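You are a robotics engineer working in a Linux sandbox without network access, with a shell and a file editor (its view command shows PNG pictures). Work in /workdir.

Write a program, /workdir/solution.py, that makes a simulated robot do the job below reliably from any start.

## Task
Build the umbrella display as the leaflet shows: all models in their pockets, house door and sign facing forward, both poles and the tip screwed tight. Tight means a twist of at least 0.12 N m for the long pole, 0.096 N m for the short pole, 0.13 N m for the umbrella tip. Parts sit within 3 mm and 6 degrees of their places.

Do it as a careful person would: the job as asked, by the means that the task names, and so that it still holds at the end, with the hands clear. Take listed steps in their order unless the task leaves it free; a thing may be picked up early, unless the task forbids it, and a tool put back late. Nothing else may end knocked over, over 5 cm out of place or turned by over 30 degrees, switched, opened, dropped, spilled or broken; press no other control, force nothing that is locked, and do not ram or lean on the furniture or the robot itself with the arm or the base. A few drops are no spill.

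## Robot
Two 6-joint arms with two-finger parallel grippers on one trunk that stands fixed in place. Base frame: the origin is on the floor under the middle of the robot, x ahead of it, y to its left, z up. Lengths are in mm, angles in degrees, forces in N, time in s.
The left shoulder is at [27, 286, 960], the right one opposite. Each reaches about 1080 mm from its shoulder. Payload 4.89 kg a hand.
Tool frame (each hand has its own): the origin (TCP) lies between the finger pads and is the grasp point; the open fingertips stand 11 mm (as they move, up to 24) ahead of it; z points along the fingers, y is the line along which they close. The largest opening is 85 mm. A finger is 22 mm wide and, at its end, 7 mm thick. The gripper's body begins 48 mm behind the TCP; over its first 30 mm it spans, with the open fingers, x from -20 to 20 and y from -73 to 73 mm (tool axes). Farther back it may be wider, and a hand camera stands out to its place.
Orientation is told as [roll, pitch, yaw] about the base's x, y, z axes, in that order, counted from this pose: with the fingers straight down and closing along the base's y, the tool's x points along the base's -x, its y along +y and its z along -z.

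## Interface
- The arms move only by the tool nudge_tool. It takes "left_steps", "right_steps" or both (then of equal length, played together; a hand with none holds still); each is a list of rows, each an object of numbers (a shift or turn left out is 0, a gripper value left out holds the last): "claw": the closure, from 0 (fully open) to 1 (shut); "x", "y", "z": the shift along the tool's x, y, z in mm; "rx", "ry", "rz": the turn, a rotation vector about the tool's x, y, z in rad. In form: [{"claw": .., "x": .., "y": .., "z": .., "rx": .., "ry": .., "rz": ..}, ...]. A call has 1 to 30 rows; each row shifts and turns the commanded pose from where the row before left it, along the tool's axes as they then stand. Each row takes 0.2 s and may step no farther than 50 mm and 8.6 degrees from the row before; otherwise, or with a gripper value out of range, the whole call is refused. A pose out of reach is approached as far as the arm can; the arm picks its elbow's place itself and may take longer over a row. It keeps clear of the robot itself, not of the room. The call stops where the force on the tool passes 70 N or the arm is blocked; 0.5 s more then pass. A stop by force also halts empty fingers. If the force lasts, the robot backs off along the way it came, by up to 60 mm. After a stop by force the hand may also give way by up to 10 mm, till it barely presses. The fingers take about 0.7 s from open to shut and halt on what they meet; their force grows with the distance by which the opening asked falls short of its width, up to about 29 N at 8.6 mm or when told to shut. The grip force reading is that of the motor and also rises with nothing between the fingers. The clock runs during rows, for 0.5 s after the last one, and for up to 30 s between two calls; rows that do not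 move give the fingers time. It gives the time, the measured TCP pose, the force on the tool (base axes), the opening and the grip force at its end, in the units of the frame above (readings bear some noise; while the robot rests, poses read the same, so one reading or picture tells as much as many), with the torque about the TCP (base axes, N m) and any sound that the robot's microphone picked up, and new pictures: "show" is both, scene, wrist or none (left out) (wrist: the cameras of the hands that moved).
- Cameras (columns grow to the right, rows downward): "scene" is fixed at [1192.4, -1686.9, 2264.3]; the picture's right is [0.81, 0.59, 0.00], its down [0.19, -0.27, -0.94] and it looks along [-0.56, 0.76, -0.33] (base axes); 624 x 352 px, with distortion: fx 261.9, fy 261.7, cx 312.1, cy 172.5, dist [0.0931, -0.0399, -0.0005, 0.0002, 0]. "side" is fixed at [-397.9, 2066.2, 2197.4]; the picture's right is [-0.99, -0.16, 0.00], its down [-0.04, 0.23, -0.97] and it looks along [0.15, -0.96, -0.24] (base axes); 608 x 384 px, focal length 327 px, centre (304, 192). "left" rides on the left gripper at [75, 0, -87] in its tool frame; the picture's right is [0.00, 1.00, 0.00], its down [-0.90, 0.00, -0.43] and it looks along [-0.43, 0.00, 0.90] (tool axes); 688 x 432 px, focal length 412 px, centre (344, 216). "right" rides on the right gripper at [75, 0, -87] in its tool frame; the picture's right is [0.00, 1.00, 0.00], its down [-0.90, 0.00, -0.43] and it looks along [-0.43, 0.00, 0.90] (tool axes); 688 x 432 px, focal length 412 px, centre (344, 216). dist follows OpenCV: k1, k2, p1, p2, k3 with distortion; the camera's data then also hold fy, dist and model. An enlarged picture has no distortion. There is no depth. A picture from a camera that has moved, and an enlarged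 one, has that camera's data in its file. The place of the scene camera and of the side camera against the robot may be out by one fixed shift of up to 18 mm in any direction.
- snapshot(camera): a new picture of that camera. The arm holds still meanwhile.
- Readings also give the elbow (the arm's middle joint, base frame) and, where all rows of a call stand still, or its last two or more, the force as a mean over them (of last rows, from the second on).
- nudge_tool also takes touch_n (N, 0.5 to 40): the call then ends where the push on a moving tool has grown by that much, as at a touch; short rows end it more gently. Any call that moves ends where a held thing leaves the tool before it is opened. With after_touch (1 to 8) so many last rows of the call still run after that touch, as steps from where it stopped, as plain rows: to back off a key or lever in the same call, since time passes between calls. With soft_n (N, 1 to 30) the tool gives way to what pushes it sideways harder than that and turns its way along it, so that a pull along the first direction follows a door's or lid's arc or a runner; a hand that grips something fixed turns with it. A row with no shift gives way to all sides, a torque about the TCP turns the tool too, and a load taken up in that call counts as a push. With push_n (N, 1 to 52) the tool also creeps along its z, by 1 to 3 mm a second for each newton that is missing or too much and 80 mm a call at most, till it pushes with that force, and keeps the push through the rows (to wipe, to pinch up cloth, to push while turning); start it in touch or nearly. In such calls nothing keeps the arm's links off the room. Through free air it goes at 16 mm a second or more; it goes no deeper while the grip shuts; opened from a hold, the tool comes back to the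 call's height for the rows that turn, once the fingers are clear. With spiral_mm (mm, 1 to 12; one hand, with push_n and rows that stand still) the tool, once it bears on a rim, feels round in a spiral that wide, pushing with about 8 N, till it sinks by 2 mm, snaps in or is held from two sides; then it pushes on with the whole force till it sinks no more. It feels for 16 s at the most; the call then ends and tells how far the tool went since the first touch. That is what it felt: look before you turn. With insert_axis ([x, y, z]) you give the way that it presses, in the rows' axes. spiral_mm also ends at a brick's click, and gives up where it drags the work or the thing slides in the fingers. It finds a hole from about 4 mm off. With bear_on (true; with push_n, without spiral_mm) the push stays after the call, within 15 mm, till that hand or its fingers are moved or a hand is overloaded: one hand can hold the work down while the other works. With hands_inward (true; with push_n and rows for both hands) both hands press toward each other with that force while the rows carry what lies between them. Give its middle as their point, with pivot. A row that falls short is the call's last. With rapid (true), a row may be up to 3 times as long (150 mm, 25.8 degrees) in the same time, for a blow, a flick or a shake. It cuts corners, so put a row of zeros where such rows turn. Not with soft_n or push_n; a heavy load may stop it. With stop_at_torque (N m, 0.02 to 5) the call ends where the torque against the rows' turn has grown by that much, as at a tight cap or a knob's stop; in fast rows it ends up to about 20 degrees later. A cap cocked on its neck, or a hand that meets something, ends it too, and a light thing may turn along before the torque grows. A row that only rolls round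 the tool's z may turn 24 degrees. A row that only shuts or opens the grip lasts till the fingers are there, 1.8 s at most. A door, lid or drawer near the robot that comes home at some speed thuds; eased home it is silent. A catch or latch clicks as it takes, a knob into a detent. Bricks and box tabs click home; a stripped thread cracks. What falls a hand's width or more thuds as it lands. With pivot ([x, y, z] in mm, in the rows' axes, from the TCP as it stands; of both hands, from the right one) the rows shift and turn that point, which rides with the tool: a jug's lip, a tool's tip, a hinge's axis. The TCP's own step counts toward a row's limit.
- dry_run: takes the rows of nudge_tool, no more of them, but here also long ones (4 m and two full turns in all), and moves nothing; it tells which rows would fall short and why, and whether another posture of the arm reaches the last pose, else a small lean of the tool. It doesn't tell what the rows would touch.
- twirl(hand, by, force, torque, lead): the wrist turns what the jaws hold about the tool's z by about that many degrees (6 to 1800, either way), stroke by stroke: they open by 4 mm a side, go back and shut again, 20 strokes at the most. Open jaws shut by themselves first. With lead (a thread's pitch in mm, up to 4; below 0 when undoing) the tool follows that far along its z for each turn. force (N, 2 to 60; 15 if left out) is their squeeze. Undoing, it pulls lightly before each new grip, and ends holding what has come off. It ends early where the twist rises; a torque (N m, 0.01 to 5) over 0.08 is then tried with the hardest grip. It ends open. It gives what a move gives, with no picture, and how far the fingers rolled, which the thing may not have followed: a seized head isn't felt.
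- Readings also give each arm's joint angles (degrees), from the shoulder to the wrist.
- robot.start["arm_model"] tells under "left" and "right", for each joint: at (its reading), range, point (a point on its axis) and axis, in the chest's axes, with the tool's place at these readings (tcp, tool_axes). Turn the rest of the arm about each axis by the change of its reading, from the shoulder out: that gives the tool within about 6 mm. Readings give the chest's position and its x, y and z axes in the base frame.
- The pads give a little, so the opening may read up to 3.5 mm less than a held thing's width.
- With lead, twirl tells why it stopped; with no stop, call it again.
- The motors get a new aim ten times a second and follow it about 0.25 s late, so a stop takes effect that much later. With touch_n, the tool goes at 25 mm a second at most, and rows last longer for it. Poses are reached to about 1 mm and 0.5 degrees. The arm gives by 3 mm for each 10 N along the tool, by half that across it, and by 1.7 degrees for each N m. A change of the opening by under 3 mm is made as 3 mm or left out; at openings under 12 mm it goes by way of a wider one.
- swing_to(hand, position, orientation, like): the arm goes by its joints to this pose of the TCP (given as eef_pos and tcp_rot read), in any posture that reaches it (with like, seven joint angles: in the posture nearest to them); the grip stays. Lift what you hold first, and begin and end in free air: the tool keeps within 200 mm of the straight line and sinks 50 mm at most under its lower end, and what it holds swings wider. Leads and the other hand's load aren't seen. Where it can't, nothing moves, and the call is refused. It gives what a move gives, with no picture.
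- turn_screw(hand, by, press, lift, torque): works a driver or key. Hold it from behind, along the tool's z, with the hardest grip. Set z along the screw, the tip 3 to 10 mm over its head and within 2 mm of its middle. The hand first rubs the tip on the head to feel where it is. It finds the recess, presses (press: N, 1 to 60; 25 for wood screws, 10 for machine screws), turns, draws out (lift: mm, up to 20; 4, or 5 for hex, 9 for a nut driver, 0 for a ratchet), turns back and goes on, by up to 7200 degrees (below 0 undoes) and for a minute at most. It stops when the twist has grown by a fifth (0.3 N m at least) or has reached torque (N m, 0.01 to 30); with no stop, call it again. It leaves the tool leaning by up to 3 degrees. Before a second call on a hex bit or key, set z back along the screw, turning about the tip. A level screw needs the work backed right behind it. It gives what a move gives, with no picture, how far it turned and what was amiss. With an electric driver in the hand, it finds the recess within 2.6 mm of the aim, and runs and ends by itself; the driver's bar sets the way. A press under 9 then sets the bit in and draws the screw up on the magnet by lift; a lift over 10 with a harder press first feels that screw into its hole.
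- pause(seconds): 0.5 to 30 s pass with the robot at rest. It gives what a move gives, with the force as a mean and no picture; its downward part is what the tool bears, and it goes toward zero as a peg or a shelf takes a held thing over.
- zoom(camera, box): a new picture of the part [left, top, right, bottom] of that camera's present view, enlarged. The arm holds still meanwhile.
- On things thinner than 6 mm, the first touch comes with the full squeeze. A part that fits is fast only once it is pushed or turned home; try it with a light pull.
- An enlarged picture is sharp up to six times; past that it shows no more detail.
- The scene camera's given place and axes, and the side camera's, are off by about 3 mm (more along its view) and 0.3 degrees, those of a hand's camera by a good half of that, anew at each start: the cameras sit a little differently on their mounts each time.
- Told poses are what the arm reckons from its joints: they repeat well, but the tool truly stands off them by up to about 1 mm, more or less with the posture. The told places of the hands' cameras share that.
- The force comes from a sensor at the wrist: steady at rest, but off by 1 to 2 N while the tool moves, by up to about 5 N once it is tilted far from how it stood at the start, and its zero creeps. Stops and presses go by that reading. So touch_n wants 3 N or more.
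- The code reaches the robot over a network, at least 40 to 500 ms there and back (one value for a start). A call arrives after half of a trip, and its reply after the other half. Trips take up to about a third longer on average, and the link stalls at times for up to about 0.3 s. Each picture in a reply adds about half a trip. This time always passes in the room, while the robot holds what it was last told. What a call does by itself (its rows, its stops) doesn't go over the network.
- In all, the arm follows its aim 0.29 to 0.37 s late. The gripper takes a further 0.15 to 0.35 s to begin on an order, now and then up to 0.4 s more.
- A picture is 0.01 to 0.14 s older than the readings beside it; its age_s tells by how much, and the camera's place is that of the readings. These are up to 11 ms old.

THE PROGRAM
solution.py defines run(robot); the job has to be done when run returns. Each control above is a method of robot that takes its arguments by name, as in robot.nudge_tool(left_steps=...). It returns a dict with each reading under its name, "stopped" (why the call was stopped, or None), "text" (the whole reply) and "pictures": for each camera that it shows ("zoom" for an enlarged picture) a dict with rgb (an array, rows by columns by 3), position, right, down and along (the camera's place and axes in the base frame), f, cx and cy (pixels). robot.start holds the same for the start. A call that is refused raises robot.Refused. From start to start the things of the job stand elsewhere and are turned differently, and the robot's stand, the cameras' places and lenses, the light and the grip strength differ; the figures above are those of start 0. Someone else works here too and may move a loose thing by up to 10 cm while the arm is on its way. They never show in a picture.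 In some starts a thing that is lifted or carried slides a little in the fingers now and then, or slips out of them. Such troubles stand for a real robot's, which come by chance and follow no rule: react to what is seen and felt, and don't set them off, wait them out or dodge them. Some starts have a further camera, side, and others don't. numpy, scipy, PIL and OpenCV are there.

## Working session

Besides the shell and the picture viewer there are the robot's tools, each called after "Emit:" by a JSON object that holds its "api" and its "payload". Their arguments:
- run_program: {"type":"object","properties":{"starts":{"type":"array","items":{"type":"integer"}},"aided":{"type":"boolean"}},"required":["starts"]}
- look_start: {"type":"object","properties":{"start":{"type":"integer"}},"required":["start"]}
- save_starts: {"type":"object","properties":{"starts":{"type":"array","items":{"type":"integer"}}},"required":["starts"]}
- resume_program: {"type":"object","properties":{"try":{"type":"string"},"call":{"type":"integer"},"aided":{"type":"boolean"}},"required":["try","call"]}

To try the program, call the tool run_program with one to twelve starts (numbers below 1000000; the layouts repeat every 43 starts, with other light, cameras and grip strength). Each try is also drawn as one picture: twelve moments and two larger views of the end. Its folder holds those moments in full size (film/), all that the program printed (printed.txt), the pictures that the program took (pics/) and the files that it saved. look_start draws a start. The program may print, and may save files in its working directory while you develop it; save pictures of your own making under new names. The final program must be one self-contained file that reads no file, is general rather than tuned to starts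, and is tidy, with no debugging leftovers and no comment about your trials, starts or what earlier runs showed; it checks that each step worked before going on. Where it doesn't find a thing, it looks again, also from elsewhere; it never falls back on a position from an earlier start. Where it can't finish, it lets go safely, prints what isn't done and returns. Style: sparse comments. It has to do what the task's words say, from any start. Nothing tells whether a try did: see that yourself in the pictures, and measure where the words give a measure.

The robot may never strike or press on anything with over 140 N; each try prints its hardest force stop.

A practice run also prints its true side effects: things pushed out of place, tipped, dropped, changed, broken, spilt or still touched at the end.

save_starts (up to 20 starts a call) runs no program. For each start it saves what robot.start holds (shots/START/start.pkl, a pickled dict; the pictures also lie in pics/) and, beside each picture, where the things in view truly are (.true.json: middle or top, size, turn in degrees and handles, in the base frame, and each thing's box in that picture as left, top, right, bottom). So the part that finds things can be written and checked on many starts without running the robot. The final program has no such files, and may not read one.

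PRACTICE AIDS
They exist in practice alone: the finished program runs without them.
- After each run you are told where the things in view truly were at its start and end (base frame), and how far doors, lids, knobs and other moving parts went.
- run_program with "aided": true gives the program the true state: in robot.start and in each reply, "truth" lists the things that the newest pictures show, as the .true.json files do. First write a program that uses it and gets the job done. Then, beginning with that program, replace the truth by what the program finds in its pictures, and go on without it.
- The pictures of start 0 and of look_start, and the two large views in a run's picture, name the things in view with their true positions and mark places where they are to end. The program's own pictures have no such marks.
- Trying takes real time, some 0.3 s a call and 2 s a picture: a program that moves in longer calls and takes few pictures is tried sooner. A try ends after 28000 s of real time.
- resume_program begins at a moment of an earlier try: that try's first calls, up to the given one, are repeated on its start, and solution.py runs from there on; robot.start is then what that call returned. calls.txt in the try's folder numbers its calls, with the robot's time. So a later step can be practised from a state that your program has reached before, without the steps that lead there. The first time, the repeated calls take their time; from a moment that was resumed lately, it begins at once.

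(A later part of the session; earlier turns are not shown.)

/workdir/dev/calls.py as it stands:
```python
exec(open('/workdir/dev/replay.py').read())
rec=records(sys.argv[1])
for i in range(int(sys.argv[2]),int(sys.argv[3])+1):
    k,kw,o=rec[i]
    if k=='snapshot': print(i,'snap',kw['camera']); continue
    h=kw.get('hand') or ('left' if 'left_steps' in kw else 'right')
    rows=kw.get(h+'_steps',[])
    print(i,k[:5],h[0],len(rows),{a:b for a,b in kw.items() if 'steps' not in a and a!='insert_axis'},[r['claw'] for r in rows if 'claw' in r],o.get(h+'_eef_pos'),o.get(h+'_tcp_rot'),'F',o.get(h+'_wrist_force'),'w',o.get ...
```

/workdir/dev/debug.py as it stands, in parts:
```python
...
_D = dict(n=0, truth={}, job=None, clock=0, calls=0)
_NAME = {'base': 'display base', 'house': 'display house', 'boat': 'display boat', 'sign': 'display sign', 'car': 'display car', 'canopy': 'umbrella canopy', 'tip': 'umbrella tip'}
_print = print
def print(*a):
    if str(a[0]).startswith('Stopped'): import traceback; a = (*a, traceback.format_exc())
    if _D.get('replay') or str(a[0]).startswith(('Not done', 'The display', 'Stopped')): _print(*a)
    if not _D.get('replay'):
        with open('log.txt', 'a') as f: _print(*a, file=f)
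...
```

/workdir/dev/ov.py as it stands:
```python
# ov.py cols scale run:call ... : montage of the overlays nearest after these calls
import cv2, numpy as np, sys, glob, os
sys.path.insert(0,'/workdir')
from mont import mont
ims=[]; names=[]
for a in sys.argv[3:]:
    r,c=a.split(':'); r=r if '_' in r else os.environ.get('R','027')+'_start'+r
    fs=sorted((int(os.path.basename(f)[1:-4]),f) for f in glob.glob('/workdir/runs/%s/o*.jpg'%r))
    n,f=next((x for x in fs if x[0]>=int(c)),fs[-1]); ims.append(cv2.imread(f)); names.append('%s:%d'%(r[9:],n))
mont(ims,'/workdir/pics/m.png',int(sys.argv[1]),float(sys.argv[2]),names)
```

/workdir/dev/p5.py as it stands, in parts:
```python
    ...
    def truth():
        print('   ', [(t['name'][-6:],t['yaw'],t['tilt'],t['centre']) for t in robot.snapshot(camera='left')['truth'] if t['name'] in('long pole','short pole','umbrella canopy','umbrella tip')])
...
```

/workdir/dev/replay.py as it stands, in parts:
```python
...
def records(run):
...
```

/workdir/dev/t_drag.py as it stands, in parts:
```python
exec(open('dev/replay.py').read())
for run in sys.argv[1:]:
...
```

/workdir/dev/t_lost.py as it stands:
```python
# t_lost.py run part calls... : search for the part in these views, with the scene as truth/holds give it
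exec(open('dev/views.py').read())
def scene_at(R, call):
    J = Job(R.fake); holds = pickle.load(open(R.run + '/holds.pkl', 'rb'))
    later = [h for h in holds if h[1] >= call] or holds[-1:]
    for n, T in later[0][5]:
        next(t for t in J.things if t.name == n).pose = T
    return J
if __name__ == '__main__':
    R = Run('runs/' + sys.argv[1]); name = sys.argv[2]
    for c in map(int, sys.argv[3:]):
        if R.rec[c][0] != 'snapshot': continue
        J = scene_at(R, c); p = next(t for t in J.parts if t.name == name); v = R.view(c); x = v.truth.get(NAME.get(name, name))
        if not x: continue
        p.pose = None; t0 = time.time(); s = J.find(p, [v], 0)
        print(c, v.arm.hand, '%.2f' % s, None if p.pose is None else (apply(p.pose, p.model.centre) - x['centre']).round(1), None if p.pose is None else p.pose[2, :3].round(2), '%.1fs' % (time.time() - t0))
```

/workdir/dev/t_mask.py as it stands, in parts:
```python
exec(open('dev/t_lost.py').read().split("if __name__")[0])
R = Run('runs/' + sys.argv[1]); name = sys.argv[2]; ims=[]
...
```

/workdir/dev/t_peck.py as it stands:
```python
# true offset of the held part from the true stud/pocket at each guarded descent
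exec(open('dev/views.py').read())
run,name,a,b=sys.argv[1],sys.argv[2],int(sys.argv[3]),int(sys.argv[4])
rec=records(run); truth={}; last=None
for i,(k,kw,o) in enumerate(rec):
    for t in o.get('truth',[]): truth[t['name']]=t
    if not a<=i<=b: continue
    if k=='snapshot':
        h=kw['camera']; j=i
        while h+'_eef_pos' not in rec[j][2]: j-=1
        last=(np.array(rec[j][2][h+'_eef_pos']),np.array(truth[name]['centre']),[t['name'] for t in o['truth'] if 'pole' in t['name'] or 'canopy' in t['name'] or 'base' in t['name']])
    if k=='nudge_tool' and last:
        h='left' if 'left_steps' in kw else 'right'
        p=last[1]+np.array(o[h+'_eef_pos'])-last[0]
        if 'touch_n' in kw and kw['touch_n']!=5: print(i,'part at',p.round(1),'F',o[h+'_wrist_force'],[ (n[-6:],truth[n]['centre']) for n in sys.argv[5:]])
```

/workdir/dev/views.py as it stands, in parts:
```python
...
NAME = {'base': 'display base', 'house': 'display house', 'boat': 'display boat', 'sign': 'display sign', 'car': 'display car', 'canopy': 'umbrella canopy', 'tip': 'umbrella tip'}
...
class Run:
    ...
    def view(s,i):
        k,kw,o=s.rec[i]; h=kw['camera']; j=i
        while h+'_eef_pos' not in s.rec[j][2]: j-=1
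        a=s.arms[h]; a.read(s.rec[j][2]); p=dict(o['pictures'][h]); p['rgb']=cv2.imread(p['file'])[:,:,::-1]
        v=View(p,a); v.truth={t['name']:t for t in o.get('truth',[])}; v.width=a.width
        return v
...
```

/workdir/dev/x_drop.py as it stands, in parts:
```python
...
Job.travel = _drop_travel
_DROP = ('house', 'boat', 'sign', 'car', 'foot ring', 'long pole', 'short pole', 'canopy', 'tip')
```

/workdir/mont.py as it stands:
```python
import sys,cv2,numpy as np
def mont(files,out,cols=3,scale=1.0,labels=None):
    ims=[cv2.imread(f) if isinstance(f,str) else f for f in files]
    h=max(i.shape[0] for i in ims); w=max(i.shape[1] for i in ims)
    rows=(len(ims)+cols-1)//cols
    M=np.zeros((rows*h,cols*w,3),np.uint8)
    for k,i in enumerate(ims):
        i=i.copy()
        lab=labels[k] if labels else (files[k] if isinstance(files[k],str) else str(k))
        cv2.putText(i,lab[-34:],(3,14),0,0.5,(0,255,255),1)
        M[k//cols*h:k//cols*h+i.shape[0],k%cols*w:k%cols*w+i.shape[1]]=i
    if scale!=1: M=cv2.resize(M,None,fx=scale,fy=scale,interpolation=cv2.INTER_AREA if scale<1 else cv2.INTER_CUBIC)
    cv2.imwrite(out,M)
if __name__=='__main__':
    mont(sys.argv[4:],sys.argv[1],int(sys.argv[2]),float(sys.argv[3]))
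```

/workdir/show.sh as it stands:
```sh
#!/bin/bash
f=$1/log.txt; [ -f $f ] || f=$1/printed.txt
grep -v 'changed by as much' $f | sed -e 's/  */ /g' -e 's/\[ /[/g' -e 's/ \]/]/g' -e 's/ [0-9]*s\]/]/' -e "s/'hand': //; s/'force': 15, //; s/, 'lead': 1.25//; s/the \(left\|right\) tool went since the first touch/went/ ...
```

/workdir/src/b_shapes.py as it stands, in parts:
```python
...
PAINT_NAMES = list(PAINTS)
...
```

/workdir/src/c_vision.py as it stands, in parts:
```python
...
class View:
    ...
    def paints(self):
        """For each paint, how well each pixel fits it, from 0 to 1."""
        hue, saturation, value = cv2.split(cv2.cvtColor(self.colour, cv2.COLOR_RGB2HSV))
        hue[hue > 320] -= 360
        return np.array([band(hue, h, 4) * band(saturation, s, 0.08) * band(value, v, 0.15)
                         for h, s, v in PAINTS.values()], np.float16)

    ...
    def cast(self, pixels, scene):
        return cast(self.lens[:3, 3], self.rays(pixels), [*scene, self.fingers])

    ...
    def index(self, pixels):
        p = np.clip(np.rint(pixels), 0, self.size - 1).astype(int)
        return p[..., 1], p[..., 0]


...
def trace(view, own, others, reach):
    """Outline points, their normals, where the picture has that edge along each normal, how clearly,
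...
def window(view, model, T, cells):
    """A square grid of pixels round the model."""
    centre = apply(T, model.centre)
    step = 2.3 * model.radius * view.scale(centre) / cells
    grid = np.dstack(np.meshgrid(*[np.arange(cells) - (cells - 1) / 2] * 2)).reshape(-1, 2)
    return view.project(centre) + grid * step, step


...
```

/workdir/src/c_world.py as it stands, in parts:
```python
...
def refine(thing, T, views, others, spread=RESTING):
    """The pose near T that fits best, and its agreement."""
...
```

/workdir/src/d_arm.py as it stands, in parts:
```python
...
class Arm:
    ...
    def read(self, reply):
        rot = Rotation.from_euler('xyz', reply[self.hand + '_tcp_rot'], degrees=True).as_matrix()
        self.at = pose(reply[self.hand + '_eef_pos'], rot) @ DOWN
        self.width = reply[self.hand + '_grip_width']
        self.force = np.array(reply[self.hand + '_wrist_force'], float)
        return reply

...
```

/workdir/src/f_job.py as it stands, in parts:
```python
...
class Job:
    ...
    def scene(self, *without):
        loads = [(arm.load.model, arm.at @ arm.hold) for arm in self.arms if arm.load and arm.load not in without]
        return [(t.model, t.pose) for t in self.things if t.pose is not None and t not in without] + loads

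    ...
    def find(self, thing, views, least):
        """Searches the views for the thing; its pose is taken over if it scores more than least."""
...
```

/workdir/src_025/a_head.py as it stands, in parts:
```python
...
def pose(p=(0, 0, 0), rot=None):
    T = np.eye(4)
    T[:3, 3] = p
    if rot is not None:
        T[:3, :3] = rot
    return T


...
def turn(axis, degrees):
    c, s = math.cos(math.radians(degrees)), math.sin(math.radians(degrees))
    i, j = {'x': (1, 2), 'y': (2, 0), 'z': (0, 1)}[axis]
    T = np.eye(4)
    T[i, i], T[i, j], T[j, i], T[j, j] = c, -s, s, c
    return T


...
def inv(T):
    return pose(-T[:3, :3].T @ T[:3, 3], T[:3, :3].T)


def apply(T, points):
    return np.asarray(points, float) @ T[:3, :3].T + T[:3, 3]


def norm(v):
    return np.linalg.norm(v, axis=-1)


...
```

View /workdir/pics/m.png

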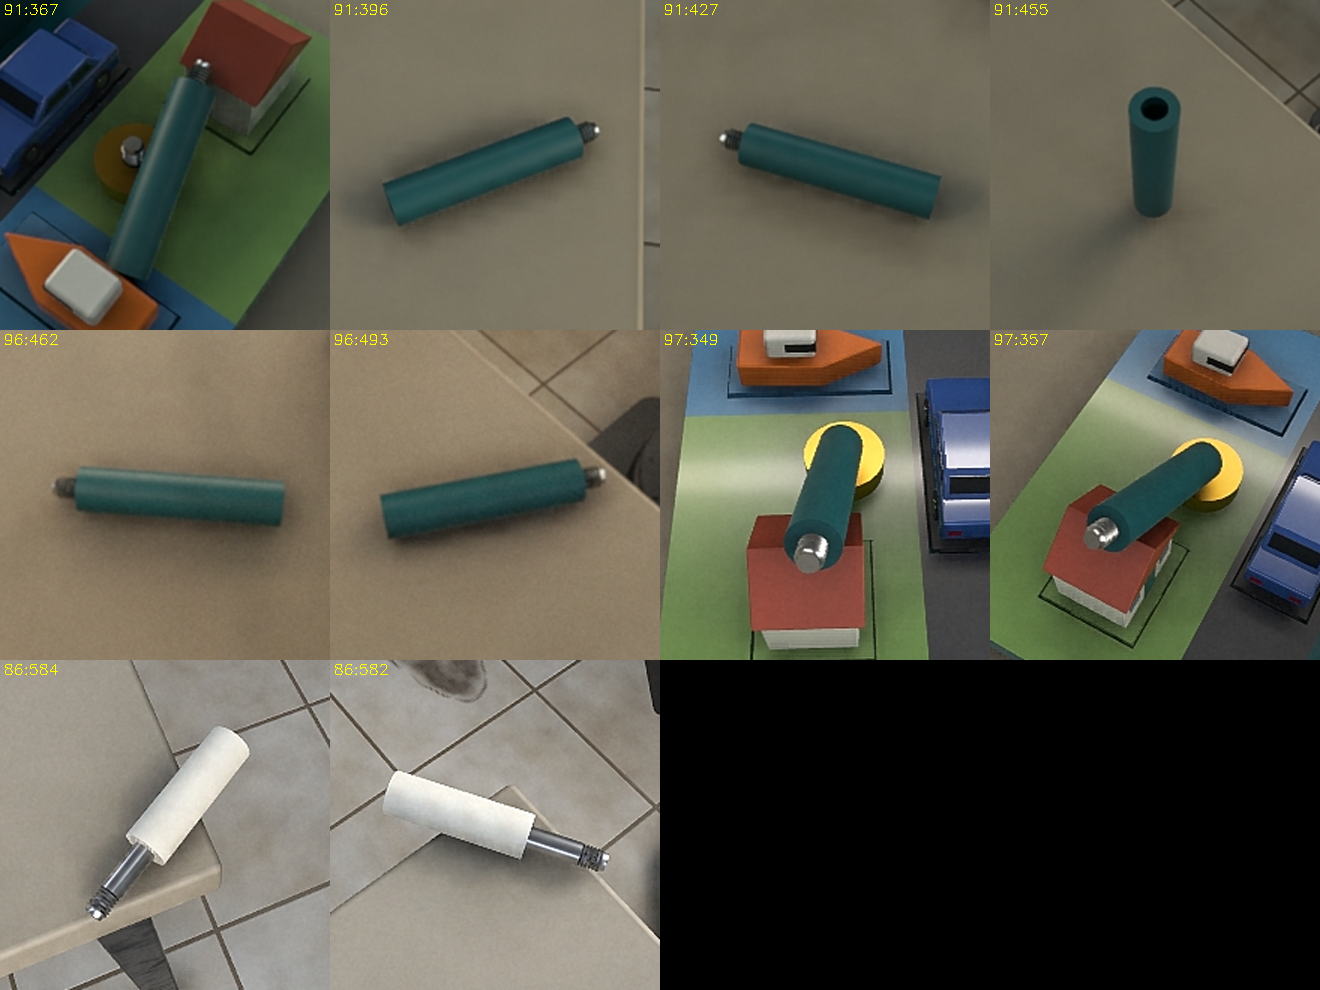

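```bash
cd /workdir && cat > dev/t_ends.py <<'E'
exec(open('dev/t_lost.py').read().split("if __name__")[0])
def flipped(p,T):
    c=pose(p.anchor); return T@c@turn('x',180)@inv(c)
for a in sys.argv[1:]:
    s,c,name=a.split(':'); R=Run('runs/027_start'+s); c=int(c); J=scene_at(R,c); p=next(t for t in J.parts if t.name.startswith(name)); v=R.view(c); x=v.truth[NAME.get(p.name,p.name)]
    p.pose=None; sc=J.find(p,[v],0); others=J.scene(p); out=[]
    for T in (p.pose,flipped(p,p.pose)):
        s_,U=refine(p,T,[v],others); pts,n,t,cl,d=trace(v,[(p.model,U)],others,1.2); z=apply(inv(U),pts)[:,2]; st=z>p.anchor[2]*2+1
        px,_=window(v,p.model,U,56); _,paint,own=v.cast(px,[(p.model,U)]); k=PAINT_NAMES.index('steel'); hsv=cv2.cvtColor(v.colour,cv2.COLOR_RGB2HSV)[v.index(px[paint==k])]
        out.append('%.2f err %.0f stud edges %d clear %.2f steel %.2f'%(s_,norm(apply(U,p.model.centre)-x['centre']),st.sum(),cl[st].mean(),v.paints[k][v.index(px[paint==k])].mean()))
    print(a,'%.2f'%sc,out)
E
python dev/t_ends.py 91:367:long 91:396:long 91:427:long 96:462:long 96:493:long 86:584:short 86:582:short
```

```text
91:367:long 0.72 ['0.71 err 15 stud edges 0 clear nan steel 0.56', '0.55 err 7 stud edges 15 clear 0.02 steel 0.08']
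91:396:long 0.96 ['0.97 err 1 stud edges 18 clear 0.39 steel 1.00', '0.83 err 9 stud edges 28 clear 0.07 steel 0.98']
91:427:long 0.97 ['0.94 err 1 stud edges 17 clear 0.36 steel 0.94', '0.86 err 10 stud edges 22 clear 0.05 steel 1.00']
96:462:long 0.77 ['0.79 err 1 stud edges 20 clear 0.38 steel 0.99', '0.70 err 9 stud edges 21 clear 0.09 steel 1.00']
96:493:long 0.97 ['0.96 err 1 stud edges 20 clear 0.38 steel 1.00', '0.85 err 9 stud edges 22 clear 0.09 steel 1.00']
86:584:short 0.98 ['0.98 err 1 stud edges 67 clear 0.37 steel 1.00', '0.77 err 27 stud edges 45 clear 0.11 steel 1.00']
86:582:short 0.91 ['0.90 err 1 stud edges 59 clear 0.34 steel 1.00', '0.69 err 27 stud edges 53 clear 0.08 steel 1.00']/workdir/dev/t_ends.py:10: RuntimeWarning: Mean of empty slice.
  out.append('%.2f err %.0f stud edges %d clear %.2f steel %.2f'%(s_,norm(apply(U,p.model.centre)-x['centre']),st.sum(),cl[st].mean(),v.paints[k][v.index(px[paint==k])].mean()))
numpy/_core/_methods.py:144: RuntimeWarning: invalid value encountered in divide
  ret = ret.dtype.type(ret / rcount)
```

```bash
cd /workdir && python dev/calls.py runs/027_start91 464 474 | cut -c1-170; python dev/calls.py runs/027_start96 472 482 | cut -c1-170; ./show.sh runs/027_start96 | sed -n '/^\[757/,$p' | grep -v 'find1\|took' | head -12 | cut -c1-150;  ./show.sh runs/027_start97 | sed -n '/^\[444/,$p' | grep -v 'find1\|took' | head -14 | cut -c1-150
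```

```text
464 nudge l 5 {} [] [610.1, -66.5, 849.6] [-0.1, 0.0, -0.3] F [0.5, 0.3, -0.4] w 15.6  
465 nudge l 13 {} [] [792.8, 105.8, 870.5] [0.0, -0.5, -10.3] F [0.4, 0.4, 1.1] w 15.6  
466 snap left
467 nudge l 2 {} [] [791.1, 104.6, 870.5] [-0.1, 0.0, -10.3] F [0.3, 0.7, 0.2] w 15.6  
468 nudge l 6 {'touch_n': 5} [] [790.9, 105.6, 859.0] [0.0, 0.1, -9.8] F [-0.7, 0.4, 4.6] w 15.6  
469 snap left
470 nudge l 3 {} [] [791.0, 105.1, 858.9] [0.1, -0.2, -9.7] F [-0.1, 2.0, 15.7] w 15.6  
471 nudge l 6 {} [] [789.8, 105.3, 895.7] [0.0, 0.1, -9.8] F [0.1, 0.7, -0.4] w 15.6  
472 nudge l 12 {} [] [607.6, -63.6, 836.4] [-0.1, -0.6, -29.7] F [0.2, 0.4, 0.2] w 15.6  
473 snap left
474 nudge l 7 {'touch_n': 5} [] [607.9, -62.7, 819.8] [-0.3, -0.1, -30.2] F [-0.1, 0.6, 1.5] w 15.6 stopped in row 7 (left hand): the force on the tool changed by as much
472 nudge l 2 {} [] [715.4, -142.1, 769.0] [-0.1, 29.9, 73.1] F [-0.1, -1.1, 2.8] w 31.3  
473 nudge l 1 {} [1.0] [715.4, -142.1, 769.1] [-0.1, 29.9, 73.1] F [0.2, -1.3, 3.2] w 15.5  
474 snap left
475 nudge l 4 {} [] [715.5, -142.1, 798.7] [-0.1, 29.9, 73.1] F [-0.2, -1.5, 2.4] w 15.5  
476 nudge l 27 {} [] [720.7, 12.1, 870.0] [-2.0, -59.7, -18.1] F [1.3, 2.4, 1.0] w 15.5  
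477 snap left
478 nudge l 2 {} [] [720.6, 12.3, 868.9] [-0.9, -60.1, -19.5] F [1.1, 2.1, 1.4] w 15.5  
479 nudge l 6 {'touch_n': 5} [] [720.5, 11.4, 857.2] [-0.9, -60.3, -18.9] F [0.6, 2.0, 4.9] w 15.5  
480 snap left
481 nudge l 3 {} [] [720.1, 11.0, 856.9] [-1.2, -61.0, -18.8] F [0.6, 1.9, 13.4] w 15.1  
482 nudge l 6 {} [] [721.0, 11.7, 894.4] [-0.9, -60.1, -19.0] F [1.7, 2.2, -0.1] w 14.7  
[758] stopped: stopped in row 7 (left hand): the held thing left the tool; the commanded pose is now the measured one [663.8, -11.2, 884.3] [0.0, 0.3,
long pole: stopped in row 7 (left hand): the held thing left the tool; the commanded pose is now the measured one
[759] sound thud, thud, thud
[775] find2 0.41 l [638.7 30.6 767.7] off [104.9 -2.8 90. 0.] err [713.9 -523.9 759.7] yaw 0 tilt 90/90
[777] find2 0.28 l [638.7 30.6 767.7] off [105.9 -2.3 89.9 0.] err [713.9 -523.9 759.7] yaw 0 tilt 90/90
[793] find8 0.11 r None off None 
[805] find6 0.31 r [673.4 -50. 776.9] off [87.7 6.9 92.7 0.] err [749. -525.5 767.] yaw 0 tilt 87/90
[810] find2 0.43 l [674.4 -48.9 776.9] off [85.3 5.8 92.7 0.] err [748.7 -524.5 767.] yaw 0 tilt 87/90
[812] find2 0.66 l [649.4 49.9 766.9] off [102.2 -3.2 90.4 0.] err [724.9 -504.6 758.6] yaw 0 tilt 90/90
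[812] plan long pole left cost 11.6 grip None 16 open 31 lean 15/75 goal [741.31 5.35 775.16]
long pole: the long pole has moved
[821] find2 0.52 l [646.2 52.7 770.8] off [105.9 0.2 93.8 0.] err [721.2 -501.7 760.1] yaw 0 tilt 86/90
[444] find2 0.12 l [785. 180.6 768.] off [26. -2.2 90. 0.] err [-13.6 29.9 -29.9] yaw 0 tilt 90/58
[446] find2 0.14 l [805. 147.9 768.1] off [17. -2.2 90.1 0.] err [46. -25.8 -29.9] yaw 0 tilt 90/58
[453] find2 0.69 l [798.9 215.5 814.8] off [60.5 44.8 121.9 0.] err [-0.9 -7.8 -4.] yaw 0 tilt 58/58
[453] plan long pole left cost 11.2 grip None 16 open 31 lean 60/62 goal [789.74 155.56 775.1]
[469] hold stayed 0.80 same 0.0 q 0.49 est-true [-6.6 0.2 -4.8] tilt 1/179 off [0.5 1.3 32.4]
[472] hold stayed 0.80 same 0.1 q 0.46 est-true [-5.9 0.5 -4.4] tilt 0/179 off [0. 0.6 16.7]
long pole: the arm fell short
[476] hold stayed 0.94 same -0.2 q 0.55 est-true [-6. 0.2 -5.] tilt 1/179 off [148.2 -189.7 -3.1]
[484] find2 0.55 l [600.4 8.9 749.8] off [241.8 -19.5 0.1 0.] err [-0.6 0.8 9.3] yaw 0 tilt 0/180
[484] plan long pole left cost 0.0 grip None 16 open 31 lean 0/0 goal [792.12 156.06 774.92]
[501] hold stayed 0.97 same -0.1 q 0.56 est-true [1.1 -0.1 -10.] tilt 0/180 off [-1.7 0.9 29.]
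long pole: the long pole met something above its place
[506] hold stayed 0.94 same 0.0 q 0.58 est-true [0.5 0.1 -9.6] tilt 0/180 off [148.7 -187.8 -6.1]
[514] find2 0.59 l [599.1 5.9 749.3] off [246.1 -19.7 0.1 0.] err [0.1 0.7 8.8] yaw 0 tilt 0/180
```

```bash
cd /workdir && ./show.sh runs/027_start92 | sed -n '/== canopy/,$p' | grep -v 'find1\|took\|hold stayed' | head -20 | cut -c1-150; python - <<'E'
exec(open('dev/replay.py').read())
for s,n in (('92','umbrella tip'),('88','short pole')):
    last=None
    for i,(k,kw,o) in enumerate(records('runs/027_start'+s)):
        for t in o.get('truth',[]):
            if t['name']==n and (last is None or norm(np.subtract(t['centre'],last))>3): last=t['centre']; print(s,i,t['centre'],t['tilt'],end='; ')
    print()
E
python dev/ov.py 2 1 92:618 92:620 88:575 88:580
```

```text
[528] == canopy
[532] find2 0.96 l [844.8 447. 742.6] off [248.4 -110.6 0.2 5.3] err [-0.3 -0.1 3.6] yaw -1 tilt 0/0
[532] plan canopy left cost 0.3 grip None 26 open 41 lean 0/0 goal [788.5 204.77 852.64]
[544] sound thud
[544] DROP canopy at [-33.08 58.88 203.06]
canopy: dropped on purpose
[550] find2 0.88 l [831.3 280.8 765.1] off [86.1 -87.3 17.7 20.4] err [0.7 0.8 1.7] yaw -1 tilt 18/18
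[550] plan canopy left cost 0.7 grip None 26 open 41 lean 4/15 goal [789.33 205.61 852.48]
[576] {'spiral_mm': 2} [('went', [-0.1, 0.0, -18.0])] [785.2, 203.8, 926.1]
[576] sink in 0.5
[584] find2 0.93 l [789.5 205.6 853.8] off [0.8 2.2 0.1 2.6] err [-0.5 0.5 2.8] yaw -1 tilt 0/0
[584] plan canopy left cost 0.4 grip None 26 open 41 lean 0/0 goal [790.22 205.87 851.57]
[608] {'spiral_mm': 2} [('went', [-1.3, -0.5, -18.0])] [789.5, 204.9, 923.2]
[608] sink in 1.7
[616] find2 0.94 l [789.8 205.2 854.] off [0.9 1.8 0.1 2.2] err [-0.3 0.2 3.] yaw 0 tilt 0/0
[616] INSTALLED canopy cpu 250
[616] == tip
[621] find2 0.91 l [889.7 245.2 754.6] off [106.9 -155.6 109.8 0.] err [0.2 0.7 1.5] yaw 0 tilt 70/109
[621] DRAG tip
tip: no hand can take the tip
92 6 [895.0, 231.0, 749.0] 90; 92 544 [877.0, 251.0, 748.0] 109; 
88 0 [621.0, -260.0, 788.0] 0; 88 567 [621.0, -260.0, 819.0] 0; 88 568 [675.0, -162.0, 892.0] 0; 88 569 [820.0, -123.0, 748.0] 90; 88 570 [862.0, -147.0, 748.0] 90; 
```

View /workdir/pics/m.png

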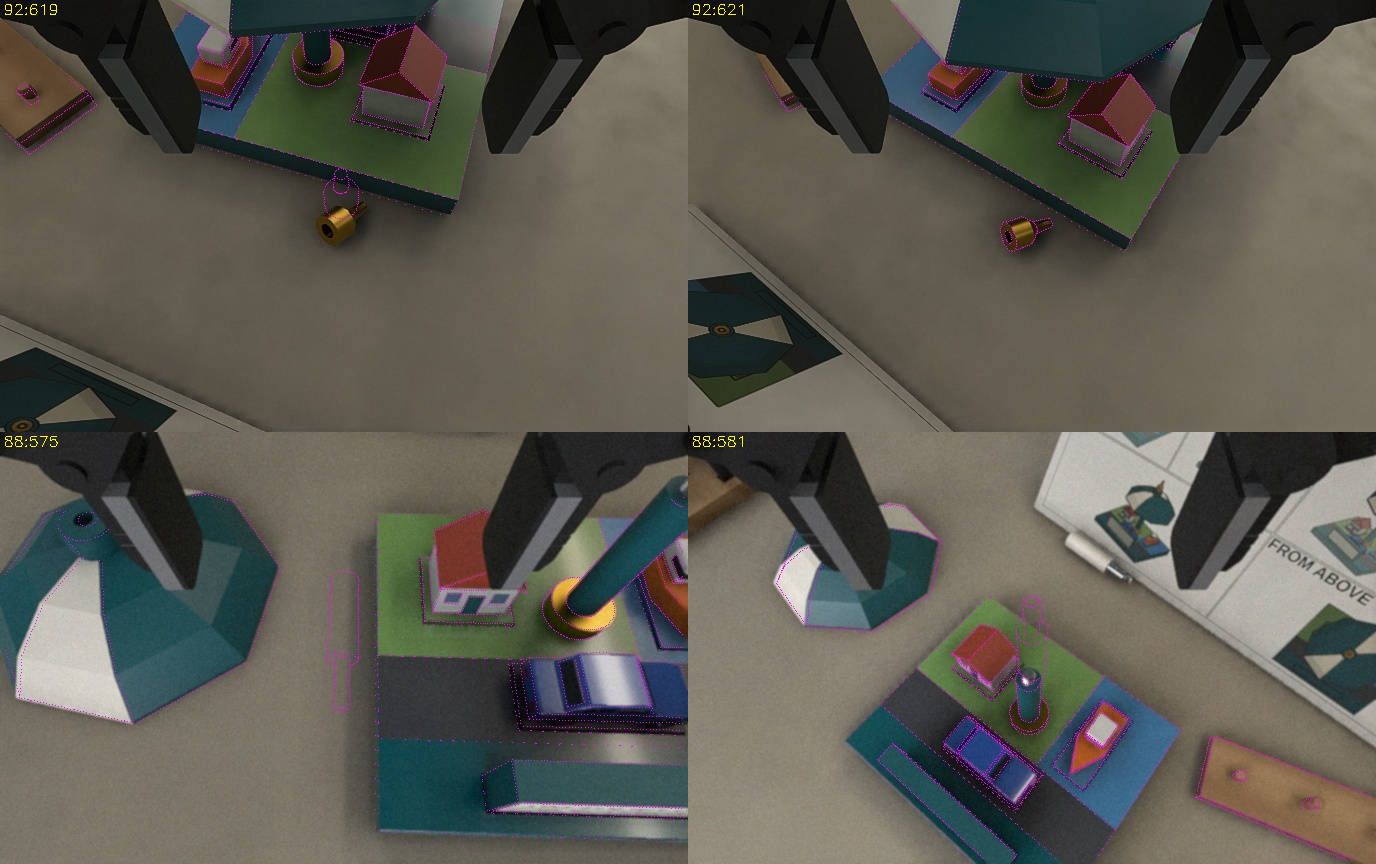

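```bash
cd /workdir && ./show.sh runs/027_start93 | sed -n '/== short pole/,/INSTALLED/p' | grep -v 'find1\|took' | sed -n 3,16p | cut -c1-140; python dev/t_peck.py runs/027_start93 'short pole' 490 720 'long pole' | cut -c1-40 | tr '\n' ';' | sed 's/part at//g'; echo; ./show.sh runs/027_start87 | sed -n '/== tip/,$p' | grep -v 'find1\|took' | cut -c1-140; python - <<'E'
exec(open('dev/replay.py').read())
last=None
for i,(k,kw,o) in enumerate(records('runs/027_start87')):
    for t in o.get('truth',[]):
        if t['name']=='umbrella canopy' and t['yaw']!=last: last=t['yaw']; print(i,t['yaw'],end='; ')
E
```

```text
[443] plan short pole right cost 2.1 grip None 16 open 31 lean 15/15 goal [790.44 104.94 845.34]
[458] DROP short pole at [-0.89 20.35 131.96]
short pole: dropped on purpose
[467] find2 0.30 l [804.8 50.5 760.1] off [56.4 -80.3 0.2 0.] err [-8.3 -7.5 -24.4] yaw 0 tilt 0/0
[469] find2 0.35 l [815.3 77.2 760.1] off [37.7 -80.4 0.5 0.] err [2. 19.2 -24.4] yaw 0 tilt 0/0
[471] find2 0.36 l [817.9 59.1 762.5] off [53.9 -77.6 2.5 0.] err [6.6 1. -22.1] yaw 0 tilt 2/0
[473] find2 0.26 l [825.4 32.9 760.] off [80.4 -80.6 0.1 0.] err [12.5 -25.1 -24.5] yaw 0 tilt 0/0
[476] find2 0.21 l [799.2 58.2 760.] off [47.7 -80.3 0.1 0.] err [-13.8 0.1 -24.5] yaw 0 tilt 0/0
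[478] find2 0.39 l [812.6 60.6 763.7] off [49.7 -76.9 11.2 0.] err [1.3 9.9 -21.6] yaw 0 tilt 11/0
[494] find8 0.46 r [513.3 367. 748.6] off [381.2 -91.6 89.9 0.] err [-298.8 347.5 -74.4] yaw 0 tilt 90/0
[499] find2 0.37 l [515.5 367. 748.6] off [379.6 -91.5 89.9 0.] err [-294.8 347.4 -74.4] yaw 0 tilt 90/0
[502] find2 0.27 l [515.5 367. 748.6] off [379.6 -91.5 89.9 0.] err [-294.8 347.4 -74.4] yaw 0 tilt 90/0
[504] find2 0.42 l [515.5 367. 748.6] off [379.6 -91.5 89.9 0.] err [-294.8 347.4 -74.4] yaw 0 tilt 90/0
[510] find2 0.40 l [654.8 507.5 749.6] off [424.8 -90.5 91.2 0.] err [-157.3 488. -74.2] yaw 0 tilt 89/0
579  [812.8  59.7 778.6] F [0.5, ;592  [790.8 106.7 896.1] F [0.9, ;603  [790.7 105.3 896. ] F [0.9, ;612  [789.6 107.2 896.2] F [0.8, ;622  [791.6 106.2 896.8] F [0.7, ;633  [789.8 108.  897.2] F [0.7, ;641  [791.2 108.2 897.1] F [0.7, ;650  [789.  106.4 895.9] F [0.6, ;661  [790.8 105.1 897.4] F [1.0, ;669  [789.  109.  897.8] F [0.9, ;680  [793.  106.7 895.9] F [0.8, ;689  [787.9 106.1 896.7] F [1.7, ;697  [790.1 103.4 896.3] F [0.8, ;707  [790.2 110.9 896.4] F [0.9, ;716  [592.4  -7.6 789.4] F [0.8, ;
[568] == tip
[572] find2 0.89 l [621. 42.2 753.6] off [203.5 -154.8 108.1 0.] err [0.2 -0.8 1.] yaw 0 tilt 72/109
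[572] plan tip left cost 10.2 grip None 17.6 open 32.6 lean 30/78 goal [791.03 153.96 913.52]
tip: the tip can not be set down as it is held
[586] hold stayed 0.92 same -0.1 q 0.61 est-true [0.7 -0.3 -1.7] tilt 90/90 off [23. -232.4 -134.6]
[595] find2 0.90 l [558.8 131. 749.7] off [236.9 -158.2 90.1 0.] err [0.7 -1.3 0.7] yaw 0 tilt 90/90
[595] plan tip left cost 7.6 grip None 17.6 open 32.6 lean 15/75 goal [794.57 152.53 913.04]
[612] sound thud
[612] DROP tip at [15.82 30.24 230.83]
tip: dropped on purpose
[620] find2 0.82 l [832.4 -18. 750.5] off [176.8 -158.2 89.3 0.] err [0.4 -0.5 1.7] yaw 0 tilt 89/89
[620] plan tip right cost 21.8 grip None 17.6 open 32.6 lean 15/15 goal [563.02 53.51 748.8]
tip: the fingers did not shut on the tip as they should
[636] find2 0.79 l [832.8 -18.2 750.7] off [177.8 -157.9 90.7 0.] err [0.8 -0.6 1.5] yaw 0 tilt 89/90
[636] plan tip right cost 21.8 grip None 17.6 open 32.6 lean 15/15 goal [563.02 53.51 748.8]
tip: the fingers did not shut on the tip as they should
[657] find2 0.83 l [828. -18.8 750.5] off [177.4 -157.9 88.8 0.] err [-0.1 -0.3 1.8] yaw 0 tilt 89/86
[657] plan tip left cost 14.2 grip 2 30 open 45 lean 0/0 goal [583.49 73.98 748.8]
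[670] hold stayed 0.31 same 0.0 q 0.90 est-true [0.1 0.4 -1.2] tilt 90/88 off [81.1 -208.2 -133.]
[679] find2 0.90 l [584.7 73.3 749.9] off [221.5 -158.4 87.5 0.] err [1. -0.5 1.5] yaw 0 tilt 88/86
[679] plan tip left cost 7.1 grip None 17.6 open 32.6 lean 28/60 goal [790.64 154.49 913.49]
[696] hold stayed 0.74 same -0.5 q 0.65 est-true [-0.9 -0. -1.2] tilt 0/2 off [-1. 0.5 30.1]
[699] hold stayed 0.83 same 0.2 q 0.63 est-true [-0.3 -0.1 -1.1] tilt 1/2 off [0.5 2.2 15.]
[707] sink MISS 3.0
[710] hold stayed 0.78 same -0.1 q 0.69 est-true [-0.3 0. -1.8] tilt 0/2 off [0.1 1.8 16.6]
[718] sink MISS 3.8
[721] hold stayed 0.76 same 0.3 q 0.68 est-true [-0.6 0.4 -1.4] tilt 0/2 off [0. -2. 16.5]
[726] sink in -0.3
[733] find2 0.69 l [790.2 153.7 914.1] off [0. 5.9 1.4 0.] err [0.1 -0.9 1.1] yaw 0 tilt 1/0
[740] twirl {'left', 'by': 1020, 'torque': 0.18} [('fingers rolled', 1020.0)] [789.9, 154.8, 939.0]
[741] twirl {'left', 'by': 1020, 'torque': 0.18} TIGHT [('fingers rolled', 456.0)] [790.0, 154.8, 937.7]
[748] find2 0.57 l [790.4 153.8 909.5] off [0.2 1.4 0.5 0.] err [0.3 -1.3 1.5] yaw 0 tilt 1/0
[748] INSTALLED tip cpu 284
Not done: canopy
0 -97.0; 531 -88.0; 533 -43.0; 552 -88.0; 555 -87.0; 556 -88.0; 612 -86.0; 741 -101.0; 
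```

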